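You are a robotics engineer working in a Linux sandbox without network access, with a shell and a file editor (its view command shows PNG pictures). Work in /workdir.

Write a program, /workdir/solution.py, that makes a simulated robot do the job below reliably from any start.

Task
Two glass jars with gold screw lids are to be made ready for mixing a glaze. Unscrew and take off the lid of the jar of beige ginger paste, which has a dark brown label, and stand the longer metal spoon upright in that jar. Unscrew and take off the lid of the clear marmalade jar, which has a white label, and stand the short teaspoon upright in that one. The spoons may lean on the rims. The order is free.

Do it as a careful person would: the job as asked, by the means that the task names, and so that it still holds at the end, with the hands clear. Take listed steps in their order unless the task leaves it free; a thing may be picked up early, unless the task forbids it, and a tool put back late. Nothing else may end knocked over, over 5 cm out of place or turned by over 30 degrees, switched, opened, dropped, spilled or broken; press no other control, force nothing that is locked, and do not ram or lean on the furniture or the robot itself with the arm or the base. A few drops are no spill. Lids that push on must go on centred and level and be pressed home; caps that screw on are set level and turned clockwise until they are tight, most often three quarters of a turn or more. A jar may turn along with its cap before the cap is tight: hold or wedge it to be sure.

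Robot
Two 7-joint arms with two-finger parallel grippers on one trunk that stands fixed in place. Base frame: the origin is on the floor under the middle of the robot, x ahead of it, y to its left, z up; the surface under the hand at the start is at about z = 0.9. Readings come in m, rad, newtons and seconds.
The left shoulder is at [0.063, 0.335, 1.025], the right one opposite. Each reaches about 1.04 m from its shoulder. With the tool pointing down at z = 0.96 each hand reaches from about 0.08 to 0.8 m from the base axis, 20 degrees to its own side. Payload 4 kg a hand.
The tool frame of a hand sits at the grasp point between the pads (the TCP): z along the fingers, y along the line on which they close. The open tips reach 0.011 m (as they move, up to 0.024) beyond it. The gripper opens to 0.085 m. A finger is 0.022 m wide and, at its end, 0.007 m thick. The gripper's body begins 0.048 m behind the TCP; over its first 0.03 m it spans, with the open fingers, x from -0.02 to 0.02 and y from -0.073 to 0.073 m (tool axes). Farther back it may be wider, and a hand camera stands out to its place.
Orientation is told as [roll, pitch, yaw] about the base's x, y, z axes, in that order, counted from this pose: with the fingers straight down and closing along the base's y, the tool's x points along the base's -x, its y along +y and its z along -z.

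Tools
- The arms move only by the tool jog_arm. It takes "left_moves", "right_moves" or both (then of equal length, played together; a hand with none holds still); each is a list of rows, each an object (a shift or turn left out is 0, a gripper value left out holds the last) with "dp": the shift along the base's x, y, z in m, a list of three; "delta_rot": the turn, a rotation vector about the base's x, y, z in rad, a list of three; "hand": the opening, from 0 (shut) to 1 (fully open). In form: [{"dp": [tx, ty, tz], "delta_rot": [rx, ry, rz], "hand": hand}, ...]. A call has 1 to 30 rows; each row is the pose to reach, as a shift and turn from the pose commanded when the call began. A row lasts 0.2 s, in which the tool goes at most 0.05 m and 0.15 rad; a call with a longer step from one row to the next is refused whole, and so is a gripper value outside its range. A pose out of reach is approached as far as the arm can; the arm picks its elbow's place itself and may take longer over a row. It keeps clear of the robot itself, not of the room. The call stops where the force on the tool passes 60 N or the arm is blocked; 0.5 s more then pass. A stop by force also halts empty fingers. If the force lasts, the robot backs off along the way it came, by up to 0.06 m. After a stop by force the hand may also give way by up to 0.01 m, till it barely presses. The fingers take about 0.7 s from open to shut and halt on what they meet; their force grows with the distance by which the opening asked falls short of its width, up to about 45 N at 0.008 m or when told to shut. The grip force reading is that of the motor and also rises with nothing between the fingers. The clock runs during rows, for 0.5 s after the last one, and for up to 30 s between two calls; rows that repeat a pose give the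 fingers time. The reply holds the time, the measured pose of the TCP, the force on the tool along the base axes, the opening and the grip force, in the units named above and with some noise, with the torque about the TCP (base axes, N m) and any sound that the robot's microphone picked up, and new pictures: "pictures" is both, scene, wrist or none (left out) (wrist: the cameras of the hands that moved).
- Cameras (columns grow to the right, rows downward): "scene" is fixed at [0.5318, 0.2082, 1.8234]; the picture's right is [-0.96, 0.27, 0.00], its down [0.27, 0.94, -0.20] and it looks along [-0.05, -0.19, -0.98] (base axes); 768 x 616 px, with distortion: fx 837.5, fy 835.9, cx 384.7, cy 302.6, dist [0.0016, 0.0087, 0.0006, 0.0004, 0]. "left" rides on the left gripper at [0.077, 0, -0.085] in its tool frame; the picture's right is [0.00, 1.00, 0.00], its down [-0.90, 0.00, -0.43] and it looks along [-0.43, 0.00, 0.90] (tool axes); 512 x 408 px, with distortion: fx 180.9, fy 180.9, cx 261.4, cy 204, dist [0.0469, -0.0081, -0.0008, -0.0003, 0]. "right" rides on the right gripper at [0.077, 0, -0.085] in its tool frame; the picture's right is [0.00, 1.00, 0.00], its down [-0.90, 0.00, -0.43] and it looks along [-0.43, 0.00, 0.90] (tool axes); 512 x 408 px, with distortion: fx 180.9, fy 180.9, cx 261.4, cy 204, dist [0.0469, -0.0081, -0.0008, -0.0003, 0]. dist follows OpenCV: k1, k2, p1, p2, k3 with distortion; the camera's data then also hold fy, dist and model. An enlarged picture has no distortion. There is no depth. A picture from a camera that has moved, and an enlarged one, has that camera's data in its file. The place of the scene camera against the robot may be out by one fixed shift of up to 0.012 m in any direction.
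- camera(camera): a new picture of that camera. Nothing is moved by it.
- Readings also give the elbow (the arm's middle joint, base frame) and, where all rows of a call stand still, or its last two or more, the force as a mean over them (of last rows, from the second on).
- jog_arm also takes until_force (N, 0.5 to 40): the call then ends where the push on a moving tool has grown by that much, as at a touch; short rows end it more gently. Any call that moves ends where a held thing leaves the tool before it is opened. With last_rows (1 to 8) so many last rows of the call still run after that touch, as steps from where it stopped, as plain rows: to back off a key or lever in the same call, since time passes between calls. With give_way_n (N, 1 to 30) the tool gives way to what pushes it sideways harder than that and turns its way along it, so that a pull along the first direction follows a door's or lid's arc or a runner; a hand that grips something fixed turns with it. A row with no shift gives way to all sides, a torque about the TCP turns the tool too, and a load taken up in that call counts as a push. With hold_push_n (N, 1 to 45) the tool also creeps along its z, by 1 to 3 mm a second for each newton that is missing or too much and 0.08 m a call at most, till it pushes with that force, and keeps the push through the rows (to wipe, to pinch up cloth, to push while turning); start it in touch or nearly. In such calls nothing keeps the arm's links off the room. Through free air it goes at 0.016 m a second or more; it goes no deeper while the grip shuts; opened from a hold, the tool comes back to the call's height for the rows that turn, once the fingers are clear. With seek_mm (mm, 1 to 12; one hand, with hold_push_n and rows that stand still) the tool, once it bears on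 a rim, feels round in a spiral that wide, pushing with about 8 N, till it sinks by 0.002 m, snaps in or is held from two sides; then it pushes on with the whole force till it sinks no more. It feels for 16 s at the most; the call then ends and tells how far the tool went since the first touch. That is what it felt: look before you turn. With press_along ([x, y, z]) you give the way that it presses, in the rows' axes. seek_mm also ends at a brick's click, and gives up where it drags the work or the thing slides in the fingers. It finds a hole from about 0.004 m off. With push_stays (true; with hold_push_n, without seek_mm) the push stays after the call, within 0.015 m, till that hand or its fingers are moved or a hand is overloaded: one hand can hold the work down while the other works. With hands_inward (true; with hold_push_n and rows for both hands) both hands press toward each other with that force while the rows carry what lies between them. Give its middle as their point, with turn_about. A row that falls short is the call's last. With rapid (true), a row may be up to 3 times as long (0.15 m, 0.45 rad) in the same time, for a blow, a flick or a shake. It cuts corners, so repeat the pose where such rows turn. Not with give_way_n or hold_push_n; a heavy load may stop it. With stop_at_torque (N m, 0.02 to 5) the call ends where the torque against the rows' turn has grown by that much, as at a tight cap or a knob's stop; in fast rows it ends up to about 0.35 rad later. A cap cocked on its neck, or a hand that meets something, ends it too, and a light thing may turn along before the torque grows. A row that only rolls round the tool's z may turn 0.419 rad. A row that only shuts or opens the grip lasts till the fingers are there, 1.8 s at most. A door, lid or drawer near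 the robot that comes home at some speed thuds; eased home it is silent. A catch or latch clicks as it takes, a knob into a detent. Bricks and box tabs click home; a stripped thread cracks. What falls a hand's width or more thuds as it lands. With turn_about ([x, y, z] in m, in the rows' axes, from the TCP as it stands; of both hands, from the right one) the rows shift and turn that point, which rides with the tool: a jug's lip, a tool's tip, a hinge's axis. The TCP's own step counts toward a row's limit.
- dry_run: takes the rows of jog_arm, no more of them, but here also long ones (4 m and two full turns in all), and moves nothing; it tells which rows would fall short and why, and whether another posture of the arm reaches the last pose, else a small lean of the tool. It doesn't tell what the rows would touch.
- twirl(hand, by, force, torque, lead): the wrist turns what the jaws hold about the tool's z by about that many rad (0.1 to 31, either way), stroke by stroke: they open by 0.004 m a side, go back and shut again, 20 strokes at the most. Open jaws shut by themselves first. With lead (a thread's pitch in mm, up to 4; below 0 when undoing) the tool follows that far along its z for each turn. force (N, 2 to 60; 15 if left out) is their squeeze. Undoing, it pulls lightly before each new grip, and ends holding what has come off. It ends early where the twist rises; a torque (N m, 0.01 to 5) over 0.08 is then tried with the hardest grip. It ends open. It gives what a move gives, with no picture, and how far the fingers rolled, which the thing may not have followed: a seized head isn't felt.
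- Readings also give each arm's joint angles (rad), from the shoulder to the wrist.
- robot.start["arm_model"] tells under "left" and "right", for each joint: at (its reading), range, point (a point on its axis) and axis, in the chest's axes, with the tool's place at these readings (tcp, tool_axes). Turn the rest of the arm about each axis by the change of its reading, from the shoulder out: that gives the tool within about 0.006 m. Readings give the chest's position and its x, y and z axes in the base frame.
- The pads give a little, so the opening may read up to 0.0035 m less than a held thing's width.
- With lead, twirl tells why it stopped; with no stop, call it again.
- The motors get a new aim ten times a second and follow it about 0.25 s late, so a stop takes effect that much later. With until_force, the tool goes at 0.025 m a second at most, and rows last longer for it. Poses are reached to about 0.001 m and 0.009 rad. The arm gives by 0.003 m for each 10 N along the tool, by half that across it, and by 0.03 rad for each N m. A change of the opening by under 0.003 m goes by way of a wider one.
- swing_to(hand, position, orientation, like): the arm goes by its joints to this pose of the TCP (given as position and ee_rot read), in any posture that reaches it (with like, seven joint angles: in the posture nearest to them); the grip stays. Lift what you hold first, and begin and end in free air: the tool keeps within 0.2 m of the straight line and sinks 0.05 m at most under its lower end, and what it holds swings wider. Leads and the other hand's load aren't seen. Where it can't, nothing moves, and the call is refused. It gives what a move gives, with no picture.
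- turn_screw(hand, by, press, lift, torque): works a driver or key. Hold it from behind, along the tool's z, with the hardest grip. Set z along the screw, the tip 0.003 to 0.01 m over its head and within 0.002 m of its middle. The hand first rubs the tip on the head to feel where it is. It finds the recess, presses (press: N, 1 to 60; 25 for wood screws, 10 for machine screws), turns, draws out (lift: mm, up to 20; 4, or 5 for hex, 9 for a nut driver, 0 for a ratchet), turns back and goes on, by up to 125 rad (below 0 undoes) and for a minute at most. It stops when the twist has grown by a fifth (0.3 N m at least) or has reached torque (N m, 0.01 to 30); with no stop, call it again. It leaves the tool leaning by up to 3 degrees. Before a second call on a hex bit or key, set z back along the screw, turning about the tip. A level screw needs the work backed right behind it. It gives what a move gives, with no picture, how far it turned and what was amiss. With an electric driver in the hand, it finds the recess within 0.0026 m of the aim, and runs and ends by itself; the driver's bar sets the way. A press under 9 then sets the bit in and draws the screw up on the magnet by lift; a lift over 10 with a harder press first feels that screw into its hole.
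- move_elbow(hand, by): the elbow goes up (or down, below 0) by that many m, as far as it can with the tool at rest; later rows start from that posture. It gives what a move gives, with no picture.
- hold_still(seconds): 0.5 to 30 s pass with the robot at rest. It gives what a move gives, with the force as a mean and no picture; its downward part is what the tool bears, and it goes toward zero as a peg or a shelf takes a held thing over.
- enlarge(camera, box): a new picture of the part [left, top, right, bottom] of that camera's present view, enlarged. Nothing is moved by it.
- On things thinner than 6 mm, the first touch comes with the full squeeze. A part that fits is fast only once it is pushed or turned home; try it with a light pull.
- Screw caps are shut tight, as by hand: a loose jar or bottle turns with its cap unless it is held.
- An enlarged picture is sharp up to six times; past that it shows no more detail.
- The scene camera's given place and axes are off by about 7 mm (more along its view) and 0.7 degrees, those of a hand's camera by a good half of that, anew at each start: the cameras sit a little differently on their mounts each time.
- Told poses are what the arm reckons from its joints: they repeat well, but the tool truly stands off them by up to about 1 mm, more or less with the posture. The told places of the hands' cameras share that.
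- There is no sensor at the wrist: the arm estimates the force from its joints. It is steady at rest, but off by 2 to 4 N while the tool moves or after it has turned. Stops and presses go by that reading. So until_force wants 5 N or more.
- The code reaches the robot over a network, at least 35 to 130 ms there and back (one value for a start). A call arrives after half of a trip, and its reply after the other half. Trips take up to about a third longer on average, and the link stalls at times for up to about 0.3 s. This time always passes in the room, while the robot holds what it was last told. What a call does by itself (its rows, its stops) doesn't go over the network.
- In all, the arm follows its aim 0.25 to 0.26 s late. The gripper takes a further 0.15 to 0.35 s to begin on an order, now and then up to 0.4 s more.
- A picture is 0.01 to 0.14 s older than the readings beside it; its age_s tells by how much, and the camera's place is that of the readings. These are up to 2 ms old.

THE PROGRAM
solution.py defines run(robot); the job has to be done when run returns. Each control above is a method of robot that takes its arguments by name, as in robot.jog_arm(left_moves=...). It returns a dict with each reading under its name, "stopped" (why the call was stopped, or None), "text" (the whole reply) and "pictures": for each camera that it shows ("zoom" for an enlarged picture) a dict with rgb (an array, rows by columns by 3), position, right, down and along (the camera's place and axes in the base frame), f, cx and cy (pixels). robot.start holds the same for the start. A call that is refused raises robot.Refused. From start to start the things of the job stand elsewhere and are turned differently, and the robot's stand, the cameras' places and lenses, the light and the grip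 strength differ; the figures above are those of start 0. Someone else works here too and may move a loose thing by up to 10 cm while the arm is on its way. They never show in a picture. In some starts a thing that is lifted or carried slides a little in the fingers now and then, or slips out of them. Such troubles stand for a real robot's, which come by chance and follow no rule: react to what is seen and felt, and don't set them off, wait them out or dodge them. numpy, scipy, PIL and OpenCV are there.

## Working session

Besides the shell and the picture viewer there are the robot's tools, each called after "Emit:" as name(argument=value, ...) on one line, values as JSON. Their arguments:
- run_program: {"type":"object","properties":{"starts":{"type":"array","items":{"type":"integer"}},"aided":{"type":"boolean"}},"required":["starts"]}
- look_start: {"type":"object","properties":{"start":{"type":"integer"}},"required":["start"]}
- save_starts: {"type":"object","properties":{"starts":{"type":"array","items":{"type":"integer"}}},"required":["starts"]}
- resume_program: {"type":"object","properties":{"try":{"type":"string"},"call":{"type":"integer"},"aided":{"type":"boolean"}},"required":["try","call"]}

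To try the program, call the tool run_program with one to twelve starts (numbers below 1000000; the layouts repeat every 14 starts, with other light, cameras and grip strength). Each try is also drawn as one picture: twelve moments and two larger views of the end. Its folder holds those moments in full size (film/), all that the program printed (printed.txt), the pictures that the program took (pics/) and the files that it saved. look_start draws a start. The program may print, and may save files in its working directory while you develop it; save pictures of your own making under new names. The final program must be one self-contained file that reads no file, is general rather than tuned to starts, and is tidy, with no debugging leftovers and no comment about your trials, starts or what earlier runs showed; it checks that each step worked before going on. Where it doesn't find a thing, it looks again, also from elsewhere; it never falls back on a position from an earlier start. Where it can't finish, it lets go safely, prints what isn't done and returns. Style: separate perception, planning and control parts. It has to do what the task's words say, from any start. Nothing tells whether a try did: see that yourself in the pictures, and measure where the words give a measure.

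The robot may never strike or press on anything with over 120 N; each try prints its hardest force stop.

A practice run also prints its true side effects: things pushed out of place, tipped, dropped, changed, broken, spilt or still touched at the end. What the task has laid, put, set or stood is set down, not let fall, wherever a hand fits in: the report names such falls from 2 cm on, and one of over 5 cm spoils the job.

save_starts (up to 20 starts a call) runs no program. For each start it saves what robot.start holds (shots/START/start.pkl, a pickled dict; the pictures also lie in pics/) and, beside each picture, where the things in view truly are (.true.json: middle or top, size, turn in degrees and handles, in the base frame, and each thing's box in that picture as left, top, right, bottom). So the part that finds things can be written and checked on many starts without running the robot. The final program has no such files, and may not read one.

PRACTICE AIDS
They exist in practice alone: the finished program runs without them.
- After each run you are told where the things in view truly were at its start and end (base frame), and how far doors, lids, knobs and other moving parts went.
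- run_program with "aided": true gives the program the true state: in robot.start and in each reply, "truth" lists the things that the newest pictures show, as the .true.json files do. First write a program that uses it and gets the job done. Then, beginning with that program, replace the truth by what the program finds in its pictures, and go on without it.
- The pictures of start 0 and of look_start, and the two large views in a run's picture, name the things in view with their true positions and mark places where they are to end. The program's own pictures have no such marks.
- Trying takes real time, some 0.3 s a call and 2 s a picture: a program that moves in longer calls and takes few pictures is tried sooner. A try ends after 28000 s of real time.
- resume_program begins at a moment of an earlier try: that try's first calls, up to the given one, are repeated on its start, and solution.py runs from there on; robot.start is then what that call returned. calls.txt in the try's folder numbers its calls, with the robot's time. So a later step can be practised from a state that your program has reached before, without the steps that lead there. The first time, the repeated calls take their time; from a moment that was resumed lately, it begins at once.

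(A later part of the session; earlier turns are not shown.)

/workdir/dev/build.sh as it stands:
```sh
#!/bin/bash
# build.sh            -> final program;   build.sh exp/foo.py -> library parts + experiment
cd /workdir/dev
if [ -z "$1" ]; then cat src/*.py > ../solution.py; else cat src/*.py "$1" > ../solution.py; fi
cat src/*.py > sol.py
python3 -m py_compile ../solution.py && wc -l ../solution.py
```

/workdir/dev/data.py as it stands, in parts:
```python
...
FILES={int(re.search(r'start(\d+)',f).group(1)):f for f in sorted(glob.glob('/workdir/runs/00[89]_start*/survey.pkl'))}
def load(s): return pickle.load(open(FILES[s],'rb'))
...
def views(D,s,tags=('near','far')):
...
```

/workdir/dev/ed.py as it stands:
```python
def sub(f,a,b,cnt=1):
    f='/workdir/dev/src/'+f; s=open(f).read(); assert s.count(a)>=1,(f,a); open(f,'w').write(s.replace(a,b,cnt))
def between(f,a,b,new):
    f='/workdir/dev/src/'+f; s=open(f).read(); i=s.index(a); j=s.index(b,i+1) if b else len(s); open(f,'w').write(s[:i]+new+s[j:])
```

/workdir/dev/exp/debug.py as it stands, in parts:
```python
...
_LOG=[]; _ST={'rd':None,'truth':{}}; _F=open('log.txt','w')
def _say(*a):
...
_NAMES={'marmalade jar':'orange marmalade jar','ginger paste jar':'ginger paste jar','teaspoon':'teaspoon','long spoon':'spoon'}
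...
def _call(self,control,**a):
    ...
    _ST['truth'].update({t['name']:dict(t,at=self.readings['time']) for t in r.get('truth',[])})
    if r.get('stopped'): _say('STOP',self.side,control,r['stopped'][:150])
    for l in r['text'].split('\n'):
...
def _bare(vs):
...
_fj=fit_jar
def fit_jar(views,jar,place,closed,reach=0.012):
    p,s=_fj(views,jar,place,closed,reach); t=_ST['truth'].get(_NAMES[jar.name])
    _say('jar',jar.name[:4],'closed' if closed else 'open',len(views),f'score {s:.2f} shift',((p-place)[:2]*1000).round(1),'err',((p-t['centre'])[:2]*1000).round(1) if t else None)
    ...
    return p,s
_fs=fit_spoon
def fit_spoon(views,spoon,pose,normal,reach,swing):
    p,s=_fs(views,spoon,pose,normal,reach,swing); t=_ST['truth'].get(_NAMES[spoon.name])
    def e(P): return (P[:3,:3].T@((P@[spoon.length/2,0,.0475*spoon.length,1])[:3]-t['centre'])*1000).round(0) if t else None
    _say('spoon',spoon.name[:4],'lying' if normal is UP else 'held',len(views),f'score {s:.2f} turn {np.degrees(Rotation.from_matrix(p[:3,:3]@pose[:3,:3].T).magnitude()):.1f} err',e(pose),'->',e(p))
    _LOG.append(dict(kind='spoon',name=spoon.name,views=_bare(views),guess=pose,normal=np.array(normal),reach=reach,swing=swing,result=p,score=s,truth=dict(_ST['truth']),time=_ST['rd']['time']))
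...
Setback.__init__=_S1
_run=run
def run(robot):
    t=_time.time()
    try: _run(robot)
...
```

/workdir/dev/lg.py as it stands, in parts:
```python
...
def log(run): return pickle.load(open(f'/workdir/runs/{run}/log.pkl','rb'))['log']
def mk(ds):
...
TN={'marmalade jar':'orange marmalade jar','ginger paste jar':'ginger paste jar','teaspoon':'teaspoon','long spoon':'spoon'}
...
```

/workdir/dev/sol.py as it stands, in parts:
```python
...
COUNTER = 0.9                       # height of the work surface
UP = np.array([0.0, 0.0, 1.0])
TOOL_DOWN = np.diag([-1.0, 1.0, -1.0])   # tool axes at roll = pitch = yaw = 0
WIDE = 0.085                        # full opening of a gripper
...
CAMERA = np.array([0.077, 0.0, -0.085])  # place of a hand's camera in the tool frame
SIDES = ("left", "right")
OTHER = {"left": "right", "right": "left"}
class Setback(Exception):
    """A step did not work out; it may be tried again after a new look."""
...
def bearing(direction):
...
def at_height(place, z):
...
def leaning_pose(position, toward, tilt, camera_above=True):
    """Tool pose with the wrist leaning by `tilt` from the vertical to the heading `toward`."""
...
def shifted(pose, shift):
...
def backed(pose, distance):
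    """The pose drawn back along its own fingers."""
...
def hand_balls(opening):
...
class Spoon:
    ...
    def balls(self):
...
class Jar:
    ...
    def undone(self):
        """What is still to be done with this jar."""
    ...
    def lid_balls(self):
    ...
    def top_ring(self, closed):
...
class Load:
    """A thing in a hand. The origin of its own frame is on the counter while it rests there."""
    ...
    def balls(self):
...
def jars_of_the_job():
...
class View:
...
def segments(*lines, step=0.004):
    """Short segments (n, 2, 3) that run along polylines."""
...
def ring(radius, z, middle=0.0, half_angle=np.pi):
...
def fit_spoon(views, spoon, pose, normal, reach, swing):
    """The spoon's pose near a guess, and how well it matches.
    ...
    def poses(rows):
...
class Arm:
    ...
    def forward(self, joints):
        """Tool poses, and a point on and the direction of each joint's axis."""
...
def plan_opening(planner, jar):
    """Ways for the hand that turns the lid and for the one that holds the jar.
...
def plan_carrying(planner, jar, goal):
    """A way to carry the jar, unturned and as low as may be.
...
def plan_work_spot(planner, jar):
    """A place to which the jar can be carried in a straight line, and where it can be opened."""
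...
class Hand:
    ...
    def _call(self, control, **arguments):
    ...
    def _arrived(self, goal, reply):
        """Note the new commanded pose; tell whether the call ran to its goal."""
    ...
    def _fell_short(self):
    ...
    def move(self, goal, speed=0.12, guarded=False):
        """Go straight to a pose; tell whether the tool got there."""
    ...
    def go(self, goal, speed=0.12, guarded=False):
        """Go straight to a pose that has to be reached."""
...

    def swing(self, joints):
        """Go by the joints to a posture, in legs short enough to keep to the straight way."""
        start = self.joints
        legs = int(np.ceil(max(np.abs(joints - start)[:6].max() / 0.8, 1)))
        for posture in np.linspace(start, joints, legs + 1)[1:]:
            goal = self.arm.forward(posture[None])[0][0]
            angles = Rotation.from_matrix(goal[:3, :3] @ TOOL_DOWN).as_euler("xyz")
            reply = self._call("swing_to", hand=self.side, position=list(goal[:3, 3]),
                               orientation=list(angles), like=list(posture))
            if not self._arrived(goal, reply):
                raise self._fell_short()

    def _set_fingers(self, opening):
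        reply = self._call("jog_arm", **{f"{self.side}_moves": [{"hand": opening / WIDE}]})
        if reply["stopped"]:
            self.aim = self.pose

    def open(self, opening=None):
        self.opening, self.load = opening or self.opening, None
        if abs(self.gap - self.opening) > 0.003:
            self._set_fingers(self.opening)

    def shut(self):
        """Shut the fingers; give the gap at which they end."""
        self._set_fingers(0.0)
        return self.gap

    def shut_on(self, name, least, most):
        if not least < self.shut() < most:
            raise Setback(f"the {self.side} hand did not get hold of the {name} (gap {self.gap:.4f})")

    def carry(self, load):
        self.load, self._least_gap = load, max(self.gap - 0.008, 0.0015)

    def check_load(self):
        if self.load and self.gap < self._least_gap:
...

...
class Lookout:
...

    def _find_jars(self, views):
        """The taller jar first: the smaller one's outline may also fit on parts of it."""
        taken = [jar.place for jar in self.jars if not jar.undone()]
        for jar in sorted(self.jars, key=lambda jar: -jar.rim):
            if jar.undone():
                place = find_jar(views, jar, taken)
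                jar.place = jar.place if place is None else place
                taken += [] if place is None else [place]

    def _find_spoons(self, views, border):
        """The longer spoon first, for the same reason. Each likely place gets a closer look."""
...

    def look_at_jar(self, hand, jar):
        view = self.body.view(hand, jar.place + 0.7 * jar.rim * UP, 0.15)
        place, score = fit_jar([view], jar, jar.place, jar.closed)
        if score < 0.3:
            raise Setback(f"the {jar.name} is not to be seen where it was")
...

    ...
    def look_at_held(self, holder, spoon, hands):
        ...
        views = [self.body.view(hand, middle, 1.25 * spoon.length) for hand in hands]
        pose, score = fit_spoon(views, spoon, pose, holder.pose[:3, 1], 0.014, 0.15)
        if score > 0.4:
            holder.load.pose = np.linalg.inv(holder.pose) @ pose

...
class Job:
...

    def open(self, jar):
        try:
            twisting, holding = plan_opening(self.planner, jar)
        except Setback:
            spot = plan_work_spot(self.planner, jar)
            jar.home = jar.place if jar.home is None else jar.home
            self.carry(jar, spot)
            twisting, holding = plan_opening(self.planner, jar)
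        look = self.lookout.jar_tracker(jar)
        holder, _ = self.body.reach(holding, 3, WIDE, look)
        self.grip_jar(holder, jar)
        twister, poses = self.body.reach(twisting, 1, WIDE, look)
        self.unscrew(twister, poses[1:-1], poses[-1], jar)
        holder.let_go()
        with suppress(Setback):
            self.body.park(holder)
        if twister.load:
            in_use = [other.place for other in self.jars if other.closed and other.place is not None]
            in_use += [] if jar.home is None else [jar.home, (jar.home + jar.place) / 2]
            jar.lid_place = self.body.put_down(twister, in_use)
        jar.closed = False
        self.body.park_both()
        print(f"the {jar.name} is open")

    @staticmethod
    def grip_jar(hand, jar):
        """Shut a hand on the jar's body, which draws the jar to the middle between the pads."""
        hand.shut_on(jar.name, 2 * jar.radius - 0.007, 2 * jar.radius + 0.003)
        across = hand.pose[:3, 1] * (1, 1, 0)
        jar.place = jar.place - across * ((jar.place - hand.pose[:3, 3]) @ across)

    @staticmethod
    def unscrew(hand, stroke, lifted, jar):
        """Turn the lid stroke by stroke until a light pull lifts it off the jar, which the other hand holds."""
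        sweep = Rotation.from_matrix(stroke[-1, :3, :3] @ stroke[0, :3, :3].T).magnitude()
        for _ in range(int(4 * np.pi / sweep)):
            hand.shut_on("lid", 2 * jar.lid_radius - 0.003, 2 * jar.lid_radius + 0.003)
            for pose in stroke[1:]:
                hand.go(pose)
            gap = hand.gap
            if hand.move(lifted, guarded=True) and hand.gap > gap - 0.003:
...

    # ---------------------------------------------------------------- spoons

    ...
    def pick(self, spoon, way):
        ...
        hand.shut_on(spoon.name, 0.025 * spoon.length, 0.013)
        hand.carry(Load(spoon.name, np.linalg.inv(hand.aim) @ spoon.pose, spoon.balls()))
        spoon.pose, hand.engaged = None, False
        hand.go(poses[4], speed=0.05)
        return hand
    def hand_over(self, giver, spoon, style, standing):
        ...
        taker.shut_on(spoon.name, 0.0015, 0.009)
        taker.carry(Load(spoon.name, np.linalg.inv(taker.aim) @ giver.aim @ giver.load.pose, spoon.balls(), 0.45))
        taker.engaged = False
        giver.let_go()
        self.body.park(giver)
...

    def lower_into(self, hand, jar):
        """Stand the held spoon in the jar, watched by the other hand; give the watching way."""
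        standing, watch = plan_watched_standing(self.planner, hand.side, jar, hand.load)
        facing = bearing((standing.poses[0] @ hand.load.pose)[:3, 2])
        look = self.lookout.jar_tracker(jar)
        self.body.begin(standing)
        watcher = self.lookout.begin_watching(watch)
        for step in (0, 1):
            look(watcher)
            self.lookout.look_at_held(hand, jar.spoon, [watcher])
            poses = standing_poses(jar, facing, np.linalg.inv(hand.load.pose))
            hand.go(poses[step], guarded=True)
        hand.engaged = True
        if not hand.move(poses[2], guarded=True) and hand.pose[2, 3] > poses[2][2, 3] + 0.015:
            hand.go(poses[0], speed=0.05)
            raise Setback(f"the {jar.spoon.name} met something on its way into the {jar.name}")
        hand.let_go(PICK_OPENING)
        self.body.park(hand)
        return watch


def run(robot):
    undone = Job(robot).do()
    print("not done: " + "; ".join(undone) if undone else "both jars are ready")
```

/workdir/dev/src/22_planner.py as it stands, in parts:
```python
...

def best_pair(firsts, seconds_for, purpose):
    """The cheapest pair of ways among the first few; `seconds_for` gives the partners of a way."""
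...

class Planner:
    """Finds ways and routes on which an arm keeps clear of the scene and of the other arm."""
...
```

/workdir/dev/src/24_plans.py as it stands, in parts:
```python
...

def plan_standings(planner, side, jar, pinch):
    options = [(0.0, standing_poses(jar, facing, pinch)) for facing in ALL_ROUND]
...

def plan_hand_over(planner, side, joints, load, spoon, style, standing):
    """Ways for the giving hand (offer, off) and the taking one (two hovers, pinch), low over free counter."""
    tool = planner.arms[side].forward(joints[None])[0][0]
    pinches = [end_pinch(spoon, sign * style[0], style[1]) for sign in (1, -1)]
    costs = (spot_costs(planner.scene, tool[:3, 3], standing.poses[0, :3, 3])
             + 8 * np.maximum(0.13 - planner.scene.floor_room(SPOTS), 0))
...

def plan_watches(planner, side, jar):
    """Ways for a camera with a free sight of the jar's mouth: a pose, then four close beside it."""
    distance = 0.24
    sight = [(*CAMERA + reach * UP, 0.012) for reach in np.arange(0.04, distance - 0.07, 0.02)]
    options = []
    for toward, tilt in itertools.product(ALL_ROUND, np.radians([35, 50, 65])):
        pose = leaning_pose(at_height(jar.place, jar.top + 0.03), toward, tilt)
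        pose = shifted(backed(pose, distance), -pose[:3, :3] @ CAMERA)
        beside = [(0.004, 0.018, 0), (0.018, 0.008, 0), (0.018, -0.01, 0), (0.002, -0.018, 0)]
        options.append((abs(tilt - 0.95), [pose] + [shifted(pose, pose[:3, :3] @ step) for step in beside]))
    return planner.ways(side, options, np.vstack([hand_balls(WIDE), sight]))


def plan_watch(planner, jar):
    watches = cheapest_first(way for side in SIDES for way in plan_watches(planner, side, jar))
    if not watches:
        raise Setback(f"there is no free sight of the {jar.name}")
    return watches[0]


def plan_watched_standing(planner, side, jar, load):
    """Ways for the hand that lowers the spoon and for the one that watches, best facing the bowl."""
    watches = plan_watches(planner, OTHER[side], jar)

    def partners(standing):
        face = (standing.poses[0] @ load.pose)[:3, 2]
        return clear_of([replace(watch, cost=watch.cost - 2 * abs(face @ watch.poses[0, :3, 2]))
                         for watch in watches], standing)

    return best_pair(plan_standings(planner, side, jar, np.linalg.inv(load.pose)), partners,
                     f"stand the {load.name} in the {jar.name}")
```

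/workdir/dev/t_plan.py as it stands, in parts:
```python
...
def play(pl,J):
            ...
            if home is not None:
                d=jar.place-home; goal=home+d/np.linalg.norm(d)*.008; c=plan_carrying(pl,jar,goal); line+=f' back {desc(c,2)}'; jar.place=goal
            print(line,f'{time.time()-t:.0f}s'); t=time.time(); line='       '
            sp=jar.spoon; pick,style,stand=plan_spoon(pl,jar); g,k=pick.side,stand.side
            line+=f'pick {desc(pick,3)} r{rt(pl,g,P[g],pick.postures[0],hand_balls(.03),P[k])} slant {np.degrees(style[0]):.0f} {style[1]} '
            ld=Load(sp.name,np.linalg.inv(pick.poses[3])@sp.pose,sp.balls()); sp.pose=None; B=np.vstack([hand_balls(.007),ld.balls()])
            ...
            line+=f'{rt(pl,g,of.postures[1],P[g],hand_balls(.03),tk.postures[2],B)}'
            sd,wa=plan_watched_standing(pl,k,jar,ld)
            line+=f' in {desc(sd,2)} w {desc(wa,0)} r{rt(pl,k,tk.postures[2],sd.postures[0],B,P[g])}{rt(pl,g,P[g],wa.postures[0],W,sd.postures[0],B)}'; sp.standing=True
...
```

```bash
cd /workdir/dev && python3 - <<'EOF'
from ed import *
between('22_planner.py','def best_pair(','class Planner','''def best_pair(firsts, seconds_for, purpose, count=25):
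    """The cheapest pair of ways among the first few; `seconds_for` gives the partners of a way."""
    pairs = ((first, second) for first in firsts for second in seconds_for(first)[:1])
    pairs = list(itertools.islice(pairs, count))
    if not pairs:
        raise Setback(f"there is no room to {purpose}")
    return min(pairs, key=lambda pair: pair[0].cost + pair[1].cost)


''')
between('24_plans.py','def plan_standings(','def plan_hand_over(','''def plan_watches(planner, side, jar):
    """Ways for a camera with a free sight of the jar's mouth: a pose, then four close beside it."""
    beside = [(0.004, 0.018, 0), (0.018, 0.008, 0), (0.018, -0.01, 0), (0.002, -0.018, 0)]
    ways = []
    for distance in (0.24, 0.32):
        options = []
        for toward, tilt in itertools.product(ALL_ROUND, np.radians([35, 50, 65])):
            pose = leaning_pose(at_height(jar.place, jar.top + 0.03), toward, tilt)
            pose = shifted(backed(pose, distance), -pose[:3, :3] @ CAMERA)
            options.append((abs(tilt - 0.95) + 8 * (distance - 0.24),
                            [pose] + [shifted(pose, pose[:3, :3] @ step) for step in beside]))
        sight = [(*CAMERA + reach * UP, 0.012) for reach in np.arange(0.04, distance - 0.07, 0.02)]
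        ways += planner.ways(side, options, np.vstack([hand_balls(WIDE), sight]))
    return cheapest_first(ways)


def plan_watch(planner, jar):
    watches = cheapest_first(way for side in SIDES for way in plan_watches(planner, side, jar))
    if not watches:
        raise Setback(f"there is no free sight of the {jar.name}")
    return watches[0]


def plan_standing(planner, side, jar, pinch, watches, count=25):
    """The way for the hand that lowers the spoon, and one of the `watches` for the other, best facing the bowl."""
    def partners(standing):
        face = (standing.poses[0] @ np.linalg.inv(pinch))[:3, 2]
        return clear_of([replace(watch, cost=watch.cost + 2 - 2 * abs(face @ watch.poses[0, :3, 2]))
                         for watch in watches], standing)

    options = [(0.0, standing_poses(jar, facing, pinch)) for facing in ALL_ROUND]
    return best_pair(planner.ways(side, options, hand_balls(PICK_OPENING), [jar.name]), partners,
                     f"stand the {jar.spoon.name} in the {jar.name}", count)


def plan_spoon(planner, jar):
    """The way to pick the spoon up, the pinches that suit the other hand, and a way of that hand into the jar."""
    plans = []
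    for side in SIDES:
        picks = plan_picks(planner, side, jar.spoon)
        if not picks:
            continue
        watches = plan_watches(planner, side, jar)
        for slant, camera_out in itertools.product(np.radians([20, 35, 50, 65]), (True, False)):
            pinches, pairs = [], []
            for pinch in (end_pinch(jar.spoon, sign * slant, camera_out) for sign in (1, -1)):
                with suppress(Setback):
                    pairs.append(plan_standing(planner, OTHER[side], jar, pinch, watches, count=3))
                    pinches.append(pinch)
            if pairs:
                standing, watch = pairs[0]
                cost = picks[0].cost + standing.cost + 0.3 * watch.cost + 0.5 * abs(slant - 0.7) - len(pairs)
                plans.append((cost, picks[0], pinches, standing))
    if not plans:
        raise Setback(f"there is no room to bring the {jar.spoon.name} into the {jar.name}")
    return min(plans, key=lambda plan: plan[0])[1:]


''')
s=open('src/24_plans.py').read(); i=s.index('def plan_watches(',s.index('def plan_hand_over(')); open('src/24_plans.py','w').write(s[:i])
sub('24_plans.py','load, spoon, style, standing):','load, spoon, pinches, standing):')
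sub('24_plans.py','''    pinches = [end_pinch(spoon, sign * style[0], style[1]) for sign in (1, -1)]
''','')
s=open('t_plan.py').read()
s=s.replace("slant {np.degrees(style[0]):.0f} {style[1]} ","np {len(style)} ").replace("sd,wa=plan_watched_standing(pl,k,jar,ld)","sd,wa=plan_standing(pl,k,jar,np.linalg.inv(ld.pose),plan_watches(pl,g,jar))").replace("norm(d)*.008","norm(d)*.02")
open('t_plan.py','w').write(s)
EOF
./build.sh >/dev/null; (python3 t_plan.py 17 1 16 18 10 5 6 > p1.log 2>&1 & python3 t_plan.py 7 8 9 11 12 13 14 > p2.log 2>&1; wait); cat p1.log p2.log | grep -v "^  marm\|^  ging" | cut -c1-330 | sed 's/offer.* in /.. in /'; grep -c '!!!' p1.log p2.log
```

```text
17 cupboard [0.631 1.398]
       pick l[dir -180 tilt 0 cam^ c0.5] r2 np 2 .. in r[dir 180 tilt 20 cam^ c0.6] w l[dir 60 tilt 65 cam^ c1.7] r111 5s
       pick l[dir 171 tilt 12 cam^ c1.8] r2 np 2 .. in r[dir -165 tilt 65 cam^ c0.9] w l[dir 120 tilt 65 cam^ c2.2] r212 6s
1 cupboard [0.668 1.398]
       pick l[dir -180 tilt 0 cam^ c0.4] r1 np 2 .. in r[dir -165 tilt 20 cam^ c0.5] w l[dir 75 tilt 65 cam^ c1.7] r211 6s
       pick l[dir -180 tilt 0 cam^ c0.8] r1 np 2 .. in r[dir -120 tilt 65 cam^ c0.9] w l[dir 135 tilt 65 cam^ c1.5] r111 4s
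16 cupboard [0.683 1.396]
       pick r[dir -180 tilt 0 cam^ c0.4] r1 np 2 .. in l[dir 135 tilt 35 cam^ c0.6] w r[dir -120 tilt 65 cam^ c2.0] r311 6s
       pick l[dir -180 tilt 0 cam^ c0.3] r1 np 2 .. in r[dir -120 tilt 65 cam^ c0.8] w l[dir 135 tilt 65 cam^ c1.5] r211 4s
18 cupboard [0.583 1.397]
       pick l[dir -180 tilt 0 cam^ c0.4] r1 np 2 .. in r[dir -165 tilt 20 cam^ c0.5] w l[dir 75 tilt 65 cam^ c1.7] r211 5s
       pick l[dir -180 tilt 0 cam^ c0.3] r1 np 2 .. in r[dir -120 tilt 65 cam^ c0.7] w l[dir 135 tilt 65 cam^ c1.6] r211 3s
10 cupboard [0.683 1.398]
       pick l[dir -176 tilt 15 cam^ c0.9] r1 np 2 .. in r[dir 180 tilt 35 cam^ c0.7] w l[dir 75 tilt 65 cam^ c1.5] r211 5s
       pick l[dir -180 tilt 0 cam^ c0.6] r2 np 2 .. in r[dir -150 tilt 65 cam^ c0.8] w l[dir 120 tilt 65 cam^ c1.5] r212 5s
5 cupboard [0.618 1.397]
       pick l[dir -180 tilt 0 cam^ c0.3] r1 np 2 .. in r[dir -150 tilt 20 cam^ c0.5] w l[dir 90 tilt 65 cam^ c1.9] r211 7s
       pick l[dir -180 tilt 0 cam^ c0.5] r2 np 2 .. in r[dir -165 tilt 35 cam^ c0.6] w l[dir 90 tilt 65 cam^ c1.5] r211 6s
6 cupboard [0.633 1.398]
       pick r[dir -180 tilt 0 cam^ c0.3] r1 np 2 .. in l[dir 120 tilt 35 cam^ c0.5] w r[dir -120 tilt 50 cam^ c2.1] r211 4s
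   X right [ 1.1  1.   0.   1.2  1.3  1.4 -2.3] [-0.1 -0.3  0.   1.5 -0.   1.5  0.1] 
    scene [ 33.  -9.  -4.  17.  13.  22.  14.  26.  26.  42.  47.  53.  58.  81. 111.] 
    other [ 23.  14. -21. -29. -22. -63. -39. -10.  43.  99. 155. 208. 235. 250. 262.] 
    trunk [48. 48. 47. 47. 47. 46. 46. 45. 45. 44. 44. 43. 43. 43. 43.]
       pick l[dir -180 tilt 0 cam^ c0.3] r1 np 2 .. in r[dir -180 tilt 50 camv c0.8] w l[dir 90 tilt 65 cam^ c1.7] r221 4s
7 cupboard [0.682 1.398]
       pick l[dir -180 tilt 0 cam^ c0.5] r1 np 2 .. in r[dir 180 tilt 35 cam^ c0.7] w l[dir 75 tilt 65 cam^ c1.5] r111 6s
       pick l[dir -153 tilt 15 camv c0.9] r1 np 2 .. in r[dir -150 tilt 50 cam^ c0.6] w l[dir 105 tilt 65 cam^ c1.4] r212 7s
8 cupboard [0.656 1.4  ]
       pick l[dir 105 tilt 15 cam^ c0.8] r2 np 2 .. in r[dir -165 tilt 20 cam^ c0.5] w l[dir 75 tilt 65 cam^ c1.7] r111 3s
       pick l[dir -180 tilt 0 cam^ c0.3] r1 np 2 .. in r[dir -150 tilt 50 cam^ c0.7] w l[dir 105 tilt 65 cam^ c1.4] r211 5s
9 cupboard [0.633 1.396]
       pick l[dir -180 tilt 0 cam^ c0.3] r1 np 2 .. in r[dir -165 tilt 20 cam^ c0.5] w l[dir 75 tilt 65 cam^ c1.7] r211 6s
       pick l[dir -179 tilt 30 camv c1.7] r1 np 2 .. in r[dir -165 tilt 50 cam^ c0.6] w l[dir 90 tilt 65 cam^ c1.5] r211 5s
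11 cupboard [0.682 1.399]
       pick l[dir -180 tilt 0 cam^ c0.4] r1 np 2 .. in r[dir -165 tilt 35 cam^ c0.8] w l[dir 90 tilt 65 cam^ c1.6] r212 7s
   X right [ 1.2  1.   0.   1.3  1.3  1.5 -2.3] [-0.1 -0.3  0.   1.5 -0.   1.5  0.1] 
    scene [ 34. -11.  -9.  -4.   2.  -6.  -7.  -5. -10.   9.  28.  52.  82. 114. 147.] 
    other [ 36.  28. -11. -18.  -2. -25. -13.  23.  60. 110. 163. 216. 252. 273. 291.] 
    trunk [47. 47. 47. 46. 46. 45. 45. 44. 44. 44. 43. 43. 43. 43. 43.]
       pick l[dir -180 tilt 0 cam^ c0.3] r1 np 2 .. in r[dir -150 tilt 50 cam^ c0.5] w l[dir 105 tilt 65 cam^ c1.5] r211 5s
12 cupboard [0.636 1.397]
       pick r[dir -180 tilt 0 cam^ c0.3] r1 np 2 .. in l[dir 150 tilt 35 cam^ c0.5] w r[dir -90 tilt 50 cam^ c1.9] r211 5s
       pick l[dir -180 tilt 0 cam^ c0.8] r1 np 2 .. in r[dir -150 tilt 50 cam^ c0.9] w l[dir 105 tilt 65 cam^ c1.5] r111 5s
13 cupboard [0.684 1.396]
       pick l[dir -180 tilt 0 cam^ c0.2] r1 np 2 .. in r[dir -165 tilt 20 cam^ c0.5] w l[dir 75 tilt 65 cam^ c1.7] r211 5s
       pick l[dir -180 tilt 0 cam^ c0.2] r1 np 2 .. in r[dir -150 tilt 50 cam^ c0.6] w l[dir 105 tilt 65 cam^ c1.4] r211 6s
14 cupboard [0.629 1.396]
       pick l[dir -180 tilt 0 cam^ c0.5] r1 np 2 .. in r[dir -180 tilt 35 camv c0.7] w l[dir 75 tilt 65 cam^ c1.5] r211 6s
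       pick l[dir -180 tilt 0 cam^ c0.1] r1 np 2 .. in r[dir -165 tilt 35 cam^ c0.6] w l[dir 90 tilt 65 cam^ c1.5] r212 6s
p1.log:0
p2.log:0
```

```bash
cd /workdir/dev && python3 - <<'EOF'
from ed import *
between('12_search.py','def jar_sightings(','def sees_handle(','''def jar_sightings(views, jar):
    """(likelihood, place, closed) wherever the jar may be; both ways while its lid is not accounted for."""
    sightings = []
    for closed in (True,) if jar.closed else (True, False) if jar.lid_place is None else (False,):
        radius, z = jar.top_ring(closed)
        tops = scan({z: plan_edges(views, COUNTER + z)}, segments(ring(radius, z)))
        for cell in peaks(tops, 6, 0.04):
            place, whole = fit_jar(views, jar, np.array([PLAN_X[cell], PLAN_Y[cell], COUNTER]), closed, 0.004)
            # Lids are gold and the paste is beige; through an open, empty jar the counter shows.
            is_yellow = np.median(yellowness(views, place + ring(0.7 * radius, z))) > 0.22
            right_colour = is_yellow == (closed or jar.filled)
            sightings.append((tops[cell] + whole + 0.3 * right_colour + 0.1 * closed, place, closed))
    return sightings


def find_jars(views, jars, taken):
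    """The likeliest sighting of each jar, none at the place of another; the place is None if it is not seen."""
    def are_apart(choice):
        places = taken + [place for _, place, _ in choice if place is not None]
        return all(np.linalg.norm(first - second) > 0.05 for first, second in itertools.combinations(places, 2))

    choices = itertools.product(*(jar_sightings(views, jar) + [(1.05, None, jar.closed)] for jar in jars))
    return max(filter(are_apart, choices), key=lambda choice: sum(sighting[0] for sighting in choice))


''')
EOF
./build.sh >/dev/null; cat > t1.py <<'EOF'
from lg import *
J=jars_of_the_job()
def rep(tag,vs,truth):
    P=[at_height(truth[j.name],COUNTER) for j in J]; out=''
    for j,p in zip(J,P):
        j.closed=False; S=sorted(jar_sightings(vs,j),key=lambda s:-s[0])
        tr=[f"{'C' if c else 'O'}{s:.2f}" for s,q,c in S if np.linalg.norm(q-p)<.02]
        oth=[f"{'C' if c else 'O'}{s:.2f}" for s,q,c in S if np.linalg.norm(q-p)>.02 and min(np.linalg.norm(q-x) for x in P)<.05][:1]
        fa=[f"{'C' if c else 'O'}{s:.2f}" for s,q,c in S if min(np.linalg.norm(q-x) for x in P)>.05][:1]
        out+=f' | {j.name[:4]} true {tr} other {oth} false {fa}'
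    print(tag,out,flush=True)
if sys.argv[1]=='a':
    L=log('012_start0')
    for i in (0,9,45,51,89,95,125,139):
        e=L[i]; rep(i,mk(e['views']),{k:e['truth'][v]['centre'] for k,v in TN.items() if v in e['truth']})
else:
    for s in FILES:
        D=load(s); T={}
        for t in D['truth'] if isinstance(D['truth'],list) else D['truth'].values(): T[t['name']]=t
        rep(s,views(D,s),{k:T[v]['centre'] for k,v in TN.items() if v in T})
EOF
(python3 t1.py a > p1.log 2>&1 &  python3 t1.py b > p2.log 2>&1; wait); cat p1.log p2.log | tr -d "'"
```

```text
0  | marm true [C1.62, O1.14] other [C1.26] false [C0.81] | ging true [C1.54, O1.25] other [O1.14] false [C0.81]
9  | marm true [O1.37, C0.98] other [C1.25] false [C0.80] | ging true [C1.54, O1.23] other [O0.63] false [C0.80]
45  | marm true [O1.55, C1.03] other [C1.21] false [C0.91] | ging true [O1.54, C1.09] other [O0.67] false [C0.78]
51  | marm true [O1.35, C0.94] other [C1.17] false [C0.81] | ging true [O1.41, C0.84] other [O0.61] false [C0.82]
89  | marm true [O1.44, C0.97] other [C1.22] false [C0.92] | ging true [O1.55, C1.12] other [O0.69] false [C0.80]
95  | marm true [O1.48, C0.98] other [C1.26] false [C0.92] | ging true [O1.59, C1.05] other [O0.60] false [C0.82]
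125  | marm true [O1.40, C0.99] other [C1.19] false [C0.79] | ging true [O1.41, C0.89] other [O0.63] false [C0.80]
139  | marm true [O1.57, C1.04] other [C1.21] false [C0.91] | ging true [O1.54, C1.07] other [O0.66] false [C0.81]
1  | marm true [C1.57, O1.10] other [C0.99] false [C0.74] | ging true [C1.22, O0.89] other [O1.12] false [C0.79]
10  | marm true [C1.60, O1.13] other [C1.08] false [C0.77] | ging true [C1.48, O1.03] other [O1.12] false [C0.80]
11  | marm true [C1.53, O1.07] other [C1.27] false [C0.77] | ging true [C1.64, O1.24] other [O1.06] false [C0.81]
12  | marm true [C1.53, O1.05] other [C1.10] false [C0.84] | ging true [C1.40, O1.11] other [O1.08] false [C0.76]
13  | marm true [C1.54, O1.09] other [C1.18] false [C0.74] | ging true [C1.46, O1.11] other [O1.18] false [C0.84]
14  | marm true [C1.65, O1.19] other [C1.36] false [C0.80] | ging true [C1.63, O1.37] other [O1.15] false [C0.84]
16  | marm true [C1.50, O1.08] other [C0.88] false [C0.75] | ging true [C1.22, O0.75] other [O1.06] false [C0.82]
17  | marm true [C1.70, O1.04] other [C1.15] false [C0.89] | ging true [C1.51, O1.09] other [O1.12] false [C0.81]
18  | marm true [C1.43, O1.24] other [C1.20] false [C0.91] | ging true [C1.44, O1.08] other [O1.06] false [C0.80]
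5  | marm true [C1.39, O1.09] other [C1.24] false [C0.79] | ging true [C1.38, O1.22] other [O0.99] false [C0.80]
6  | marm true [C1.69, O1.12] other [C1.21] false [C0.90] | ging true [C1.58, O1.16] other [O1.18] false [C0.82]
7  | marm true [C1.31, O1.05] other [C1.20] false [C0.77] | ging true [C1.33, O1.10] other [O1.00] false [C0.77]
8  | marm true [C1.64, O1.12] other [C1.15] false [C0.76] | ging true [C1.49, O1.10] other [O1.16] false [C0.82]
9  | marm true [C1.45, O1.18] other [C1.24] false [C0.81] | ging true [C1.47, O1.14] other [O1.02] false [C0.78]
```

```bash
cd /workdir/dev && python3 - <<'EOF'
from ed import *
# hand
between('30_hand.py','    def swing(self','    def shut(self)','''    def swing(self, joints):
        """Go by the joints to a posture, in legs short enough to keep to the straight way."""
        start = self.joints
        legs = int(np.ceil(max(np.abs(joints - start)[:6].max() / 0.8, 1)))
        for first, last in itertools.pairwise(np.linspace(start, joints, legs + 1)):
            *on_the_way, goal = self.arm.forward(np.linspace(first, last, 5)[1:])[0]
            angles = Rotation.from_matrix(goal[:3, :3] @ TOOL_DOWN).as_euler("xyz")
            try:
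                reply = self._call("swing_to", hand=self.side, position=list(goal[:3, 3]),
                                   orientation=list(angles), like=list(last))
            except Setback:
                for pose in (*on_the_way, goal):
                    self.go(pose)
            else:
                if not self._arrived(goal, reply):
                    raise self._fell_short()

    def _set_fingers(self, opening):
        reply = self._call("jog_arm", **{f"{self.side}_moves": [{"hand": opening / WIDE}]})
        if reply["stopped"]:
            self.aim = self.pose

    def open(self, opening=None):
        """Open the fingers. With nothing pushing on it, the tool stands where it is commanded."""
        self.opening, self.load = opening or self.opening, None
        if abs(self.gap - self.opening) > 0.003:
            self._set_fingers(self.opening)
        self.aim = self.pose

''')
# lookout
between('40_looking.py','    def _find_jars(','    def _find_spoons(','''    def _find_jars(self, views):
        sought = [jar for jar in self.jars if jar.undone()]
        taken = [jar.place for jar in self.jars if not jar.undone()]
        for jar, (_, place, closed) in zip(sought, find_jars(views, sought, taken)):
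            jar.place, jar.closed = place, closed

''')
sub('40_looking.py','''        place, score = fit_jar([view], jar, jar.place, jar.closed)
        if score < 0.3:''','''        place, score = fit_jar([view], jar, jar.place, jar.closed, 0.036)
        if score < 0.55:''')
sub('40_looking.py','''        pose, score = fit_spoon(views, spoon, pose, holder.pose[:3, 1], 0.014, 0.15)
        if score > 0.4:
''','''        _, unmoved = fit_spoon(views, spoon, pose, holder.pose[:3, 1], 0.001, 0.01)
        pose, score = fit_spoon(views, spoon, pose, holder.pose[:3, 1], 0.014, 0.15)
        if score > max(unmoved + 0.08, 0.35):
''')
# job
between('42_job.py','    def open(self, jar):','    # ---------------------------------------------------------------- spoons','''    def open(self, jar):
        try:
            twisting, holding = plan_opening(self.planner, jar)
        except Setback:
            self.carry(jar, plan_work_spot(self.planner, jar))
            twisting, holding = plan_opening(self.planner, jar)
        look = self.lookout.jar_tracker(jar)
        holder, _ = self.body.reach(holding, 3, WIDE, look)
        self.grip_jar(holder, jar)
        twister, (_, *stroke, lifted) = self.body.reach(twisting, 1, WIDE, look)
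        self.unscrew(twister, holder, stroke, jar)
        jar.closed = False
        twister.go(lifted, guarded=True)
        underside = shifted(np.eye(4), jar.place + (jar.lid_bottom - 0.004) * UP)
        twister.carry(Load("lid", np.linalg.inv(stroke[0]) @ underside, jar.lid_balls()), 2 * jar.lid_radius)
        holder.let_go()
        with suppress(Setback):
            self.body.park(holder)
        in_use = [other.place for other in self.jars if other.closed and other.place is not None]
        in_use += [] if jar.home is None else [jar.home, (jar.home + jar.place) / 2]
        jar.lid_place = self.body.put_down(twister, in_use)
        self.body.park_both()
        print(f"the {jar.name} is open")

    @staticmethod
    def grip_jar(hand, jar):
        """Shut a hand on the jar's body, which draws the jar to the middle between the pads."""
        hand.shut_on(jar.name, 2 * jar.radius - 0.007, 2 * jar.radius + 0.003)
        across = hand.pose[:3, 1] * (1, 1, 0)
        jar.place = jar.place - across * ((jar.place - hand.pose[:3, 3]) @ across)

    @staticmethod
    def unscrew(twister, holder, stroke, jar):
        """Turn the lid stroke by stroke until a light pull raises it without the jar."""
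        def apart():
            return twister.pose[2, 3] - holder.pose[2, 3]

        sweep = Rotation.from_matrix(stroke[-1][:3, :3] @ stroke[0][:3, :3].T).magnitude()
        for _ in range(int(4 * np.pi / sweep)):
            twister.shut_on("lid", 2 * jar.lid_radius - 0.003, 2 * jar.lid_radius + 0.003)
            for pose in stroke[1:]:
                twister.go(pose)
            before = apart()
            twister.go(shifted(stroke[-1], 0.007 * UP), speed=0.02)
            if apart() > before + 0.0035:
                return
            twister.go(stroke[-1])
            twister.open()
            for pose in stroke[-2::-1]:
                twister.go(pose)
        raise Setback(f"the lid of the {jar.name} does not come off")

    def put_back(self, jar):
        """Carry the jar home, but for a finger's breadth that keeps it off its neighbours."""
        away = jar.place - jar.home
        if np.linalg.norm(away) > 0.025:
            self.carry(jar, jar.home + 0.018 * away / np.linalg.norm(away))
        jar.home = None

    def carry(self, jar, goal):
        way = plan_carrying(self.planner, jar, goal)
        hand, poses = self.body.reach(way, 2, WIDE, self.lookout.jar_tracker(jar))
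        self.grip_jar(hand, jar)
        jar.home = jar.place if jar.home is None else jar.home
        grasp, lifted = poses[2:4]
        try:
            hand.go(lifted, speed=0.04)
            hand.go(shifted(lifted, goal - jar.place), guarded=True)
        finally:
            jar.place = at_height(jar.place + (hand.pose - grasp)[:3, 3], COUNTER)
            hand.move(shifted(hand.aim, (grasp - hand.aim)[2, 3] * UP), guarded=True)
        hand.let_go()
        self.lookout.look_at_jar(hand, jar)
        self.body.park(hand)

''')
between('30_hand.py','    def carry(self, load','    def check_load','''    def carry(self, load, width):
        """Note that the hand is free to take away a load that it has gripped at this width."""
        self.load, self._least_gap, self.engaged = load, max(width - 0.008, 0.0015), False
        self.check_load()

''')
sub('42_job.py','''spoon.balls()))
        spoon.pose, hand.engaged = None, False
''','''spoon.balls()), hand.gap)
        spoon.pose = None
''')
sub('42_job.py','''        taker.carry(Load(spoon.name, np.linalg.inv(taker.aim) @ giver.aim @ giver.load.pose, spoon.balls(), 0.45))
        taker.engaged = False
''','''        taker.carry(Load(spoon.name, np.linalg.inv(taker.aim) @ giver.aim @ giver.load.pose, spoon.balls(), 0.45),
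                    taker.gap)
''')
s=open('src/42_job.py').read().replace('style','pinches'); open('src/42_job.py','w').write(s)
between('42_job.py','    def lower_into(','def run(','''    def lower_into(self, hand, jar):
        """Stand the held spoon in the jar, watched by the other hand; give the watching way."""
        standing, watch = plan_standing(self.planner, hand.side, jar, np.linalg.inv(hand.load.pose),
                                        plan_watches(self.planner, OTHER[hand.side], jar))
        facing = bearing((standing.poses[0] @ hand.load.pose)[:3, 2])
        look = self.lookout.jar_tracker(jar)
        self.body.begin(standing)
        watcher = self.lookout.begin_watching(watch)
        for step in (0, 1):
            look(watcher)
            self.lookout.look_at_held(hand, jar.spoon, [watcher])
            poses = standing_poses(jar, facing, np.linalg.inv(hand.load.pose))
            hand.go(poses[step], guarded=True)
        hand.engaged = True
        try:
            if not hand.move(poses[2], guarded=True) and hand.pose[2, 3] > poses[2][2, 3] + 0.015:
                raise Setback(f"the {jar.spoon.name} met something on its way into the {jar.name}")
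            look(watcher)
        except Setback:
            if hand.load:
                hand.go(poses[0], speed=0.05)
                hand.engaged = False
            raise
        hand.let_go(PICK_OPENING)
        self.body.park(hand)
        return watch


''')
s=open('exp/debug.py').read()
s=s.replace("def fit_jar(views,jar,place,closed,reach=0.012):\n    p,s=_fj(views,jar,place,closed,reach); t=_ST['truth'].get(_NAMES[jar.name])",
"def fit_jar(views,jar,place,closed,reach):\n    p,s=_fj(views,jar,place,closed,reach); t=_ST['truth'].get(_NAMES[jar.name])\n    if len(views)>1: return p,s")
s=s.replace("_fs=fit_spoon\n","""_fjs=find_jars
def find_jars(views,jars,taken):
    R=_fjs(views,jars,taken)
    for j,(s,p,c) in zip(jars,R):
        t=_ST['truth'].get(_NAMES[j.name]); _say('find',j.name[:4],'closed' if c else 'open',len(views),f'{s:.2f} err',((p-t['centre'])[:2]*1000).round(1) if t and p is not None else p)
    _LOG.append(dict(kind='find',views=_bare(views),result=R,truth=dict(_ST['truth']),time=_ST['rd']['time']))
    return R
_fs=fit_spoon
""")
s=s.replace("    def e(P):","    if reach<.002: _ST['un']=s; return p,s\n    def e(P):").replace("f'score {s:.2f} turn","('' if normal is UP else f\"unmoved {_ST['un']:.2f}\"),f'score {s:.2f} turn")
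s=s.replace("_run=run\n","_run=run\nJob.MOST_TRIES=3\n")
s=s.replace("r['stopped'][:150]","r['stopped'][:90]")
open('exp/debug.py','w').write(s)
EOF
python3 --version; ./build.sh exp/debug.py; python3 -m pyflakes sol.py
```

```text
Python 3.13.15
1827 ../solution.py
python3.13: No module named pyflakes
```

Emit:
run_program(starts=[0,1], aided=true)

```text
start 0: the program ran to its end; ended at 646 s after 402 calls; force stops 0; side effects: none; picture: runs/015_start0/film.png
truly, at the start (base frame, m): ginger paste jar middle [0.586, -0.057, 0.962], turned 157.0 degrees; spoon middle [0.495, 0.267, 0.909], turned -5.0 degrees; orange marmalade jar middle [0.376, -0.042, 0.951], turned 160.0 degrees; teaspoon middle [0.437, 0.046, 0.907], turned 2.0 degrees; batter tub lid middle [0.473, -0.385, 1.105], turned -90.0 degrees; yellow citrus reamer middle [0.574, -0.187, 1.03], turned -90.0 degrees; lid middle [0.376, -0.042, 0.999], turned 160.0 degrees; batter tub middle [0.473, -0.385, 1.003], turned -90.0 degrees; juicer cup middle [0.566, -0.187, 0.961], turned -90.0 degrees; gold jar lid middle [0.586, -0.057, 1.022], turned 157.0 degrees; steel milk jug middle [0.669, -0.236, 0.947], turned -150.0 degrees; hand soap pump middle [0.725, -0.036, 1.091], slid to -0.0 (shut 0.0, open 0.012); front lid clip middle [0.788, -0.116, 1.1], turned to 0.0 degrees (shut 0.0, open 110.0); spare tub lid middle [0.627, -0.559, 1.107], turned -90.0 degrees; hand soap bottle middle [0.733, -0.04, 0.986], turned -65.0 degrees; spare tub middle [0.627, -0.562, 1.004], turned -90.0 degrees
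truly, at the end (base frame, m): ginger paste jar middle [0.585, -0.058, 0.962], turned 157.0 degrees; spoon middle [0.584, -0.077, 0.998], turned 82.0 degrees; ginger jar top [0.585, -0.058, 0.905], turned 157.0 degrees; orange marmalade jar middle [0.376, -0.042, 0.951], turned 161.0 degrees; teaspoon middle [0.377, -0.058, 0.973], turned 110.0 degrees; batter tub lid middle [0.473, -0.385, 1.105], turned -90.0 degrees; batter tub middle [0.473, -0.385, 1.003], turned -90.0 degrees; yellow citrus reamer middle [0.574, -0.187, 1.03], turned -90.0 degrees; spare tub lid middle [0.627, -0.559, 1.107], turned -90.0 degrees; juicer cup middle [0.566, -0.187, 0.961], turned -90.0 degrees; lid middle [0.443, 0.128, 0.907], turned 85.0 degrees; spare tub middle [0.627, -0.562, 1.004], turned -90.0 degrees
truly, parts that move: hand soap pump slides from 0 (shut) to 12 (open) mm: -0 at the start, -0 to -0 on the way, -0 at the end; front lid clip turns from 0 (shut) to 110 (open) degrees: 0 at the start, 0 to 0 on the way, 0 at the end; right wall cupboard door turns from 0 (shut) to 108 (open) degrees: 0 at the start, 0 to 0 on the way, 0 at the end; left lid clip turns from 0 (shut) to 110 (open) degrees: 0 at the start, 0 to 0 on the way, 0 at the end; right lid clip turns from 0 (shut) to 110 (open) degrees: 0 at the start, 0 to 0 on the way, 0 at the end
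the marmalade jar is open
setback: the teaspoon is not to be seen where it lay
the teaspoon stands in the marmalade jar
the ginger paste jar is open
the long spoon stands in the ginger paste jar
both jars are ready

start 1: the program ran to its end; ended at 947 s after 539 calls; force stops 0; side effects: none; picture: runs/015_start1/film.png
truly, at the start (base frame, m): ginger paste jar middle [0.744, -0.103, 0.962], turned -70.0 degrees; spoon middle [0.55, 0.153, 0.909], turned 178.0 degrees; orange marmalade jar middle [0.422, -0.082, 0.951], turned 33.0 degrees; teaspoon middle [0.568, 0.024, 0.907], turned -21.0 degrees; batter tub lid middle [0.523, -0.385, 1.105], turned -90.0 degrees; lid middle [0.422, -0.082, 0.999], turned 32.0 degrees; batter tub middle [0.523, -0.385, 1.003], turned -90.0 degrees; yellow citrus reamer middle [0.624, -0.187, 1.03], turned -90.0 degrees; juicer cup middle [0.616, -0.186, 0.961], turned -90.0 degrees; steel milk jug middle [0.719, -0.236, 0.947], turned -150.0 degrees; gold jar lid middle [0.744, -0.103, 1.022], turned -70.0 degrees; spare tub lid middle [0.677, -0.559, 1.107], turned -90.0 degrees; hand soap pump middle [0.775, -0.036, 1.091], slid to -0.0 (shut 0.0, open 0.012)
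truly, at the end (base frame, m): ginger paste jar middle [0.728, -0.099, 0.962], turned -71.0 degrees; spoon middle [0.719, -0.085, 0.997], turned -47.0 degrees; ginger jar top [0.728, -0.099, 0.905], turned -71.0 degrees; orange marmalade jar middle [0.429, -0.083, 0.951], turned 33.0 degrees; teaspoon middle [0.625, -0.023, 0.907], turned -23.0 degrees; jam jar top [0.429, -0.083, 0.904], turned 33.0 degrees; batter tub lid middle [0.523, -0.385, 1.105], turned -90.0 degrees; batter tub middle [0.523, -0.385, 1.003], turned -90.0 degrees; lid middle [0.478, 0.245, 0.907], turned -23.0 degrees; yellow citrus reamer middle [0.624, -0.187, 1.03], turned -90.0 degrees; spare tub lid middle [0.677, -0.559, 1.107], turned -90.0 degrees; juicer cup middle [0.616, -0.186, 0.961], turned -90.0 degrees
truly, parts that move: hand soap pump slides from 0 (shut) to 12 (open) mm: -0 at the start, -0 to -0 on the way, -0 at the end; front lid clip turns from 0 (shut) to 110 (open) degrees: 0 at the start, 0 to 0 on the way, 0 at the end; left lid clip turns from 0 (shut) to 110 (open) degrees: 0 at the start, 0 to 0 on the way, 0 at the end; right lid clip turns from 0 (shut) to 110 (open) degrees: 0 at the start, 0 to 0 on the way, 0 at the end; back lid clip turns from 0 (shut) to 110 (open) degrees: 0 at the start, 0 to 0 on the way, 0 at the end
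setback: the right hand fell short: out of reach
setback: the right hand fell short: out of reach
the marmalade jar is open
setback: the teaspoon is not to be seen where it lay
the ginger paste jar is open
the long spoon stands in the ginger paste jar
not done: the teaspoon does not stand in the marmalade jar
```

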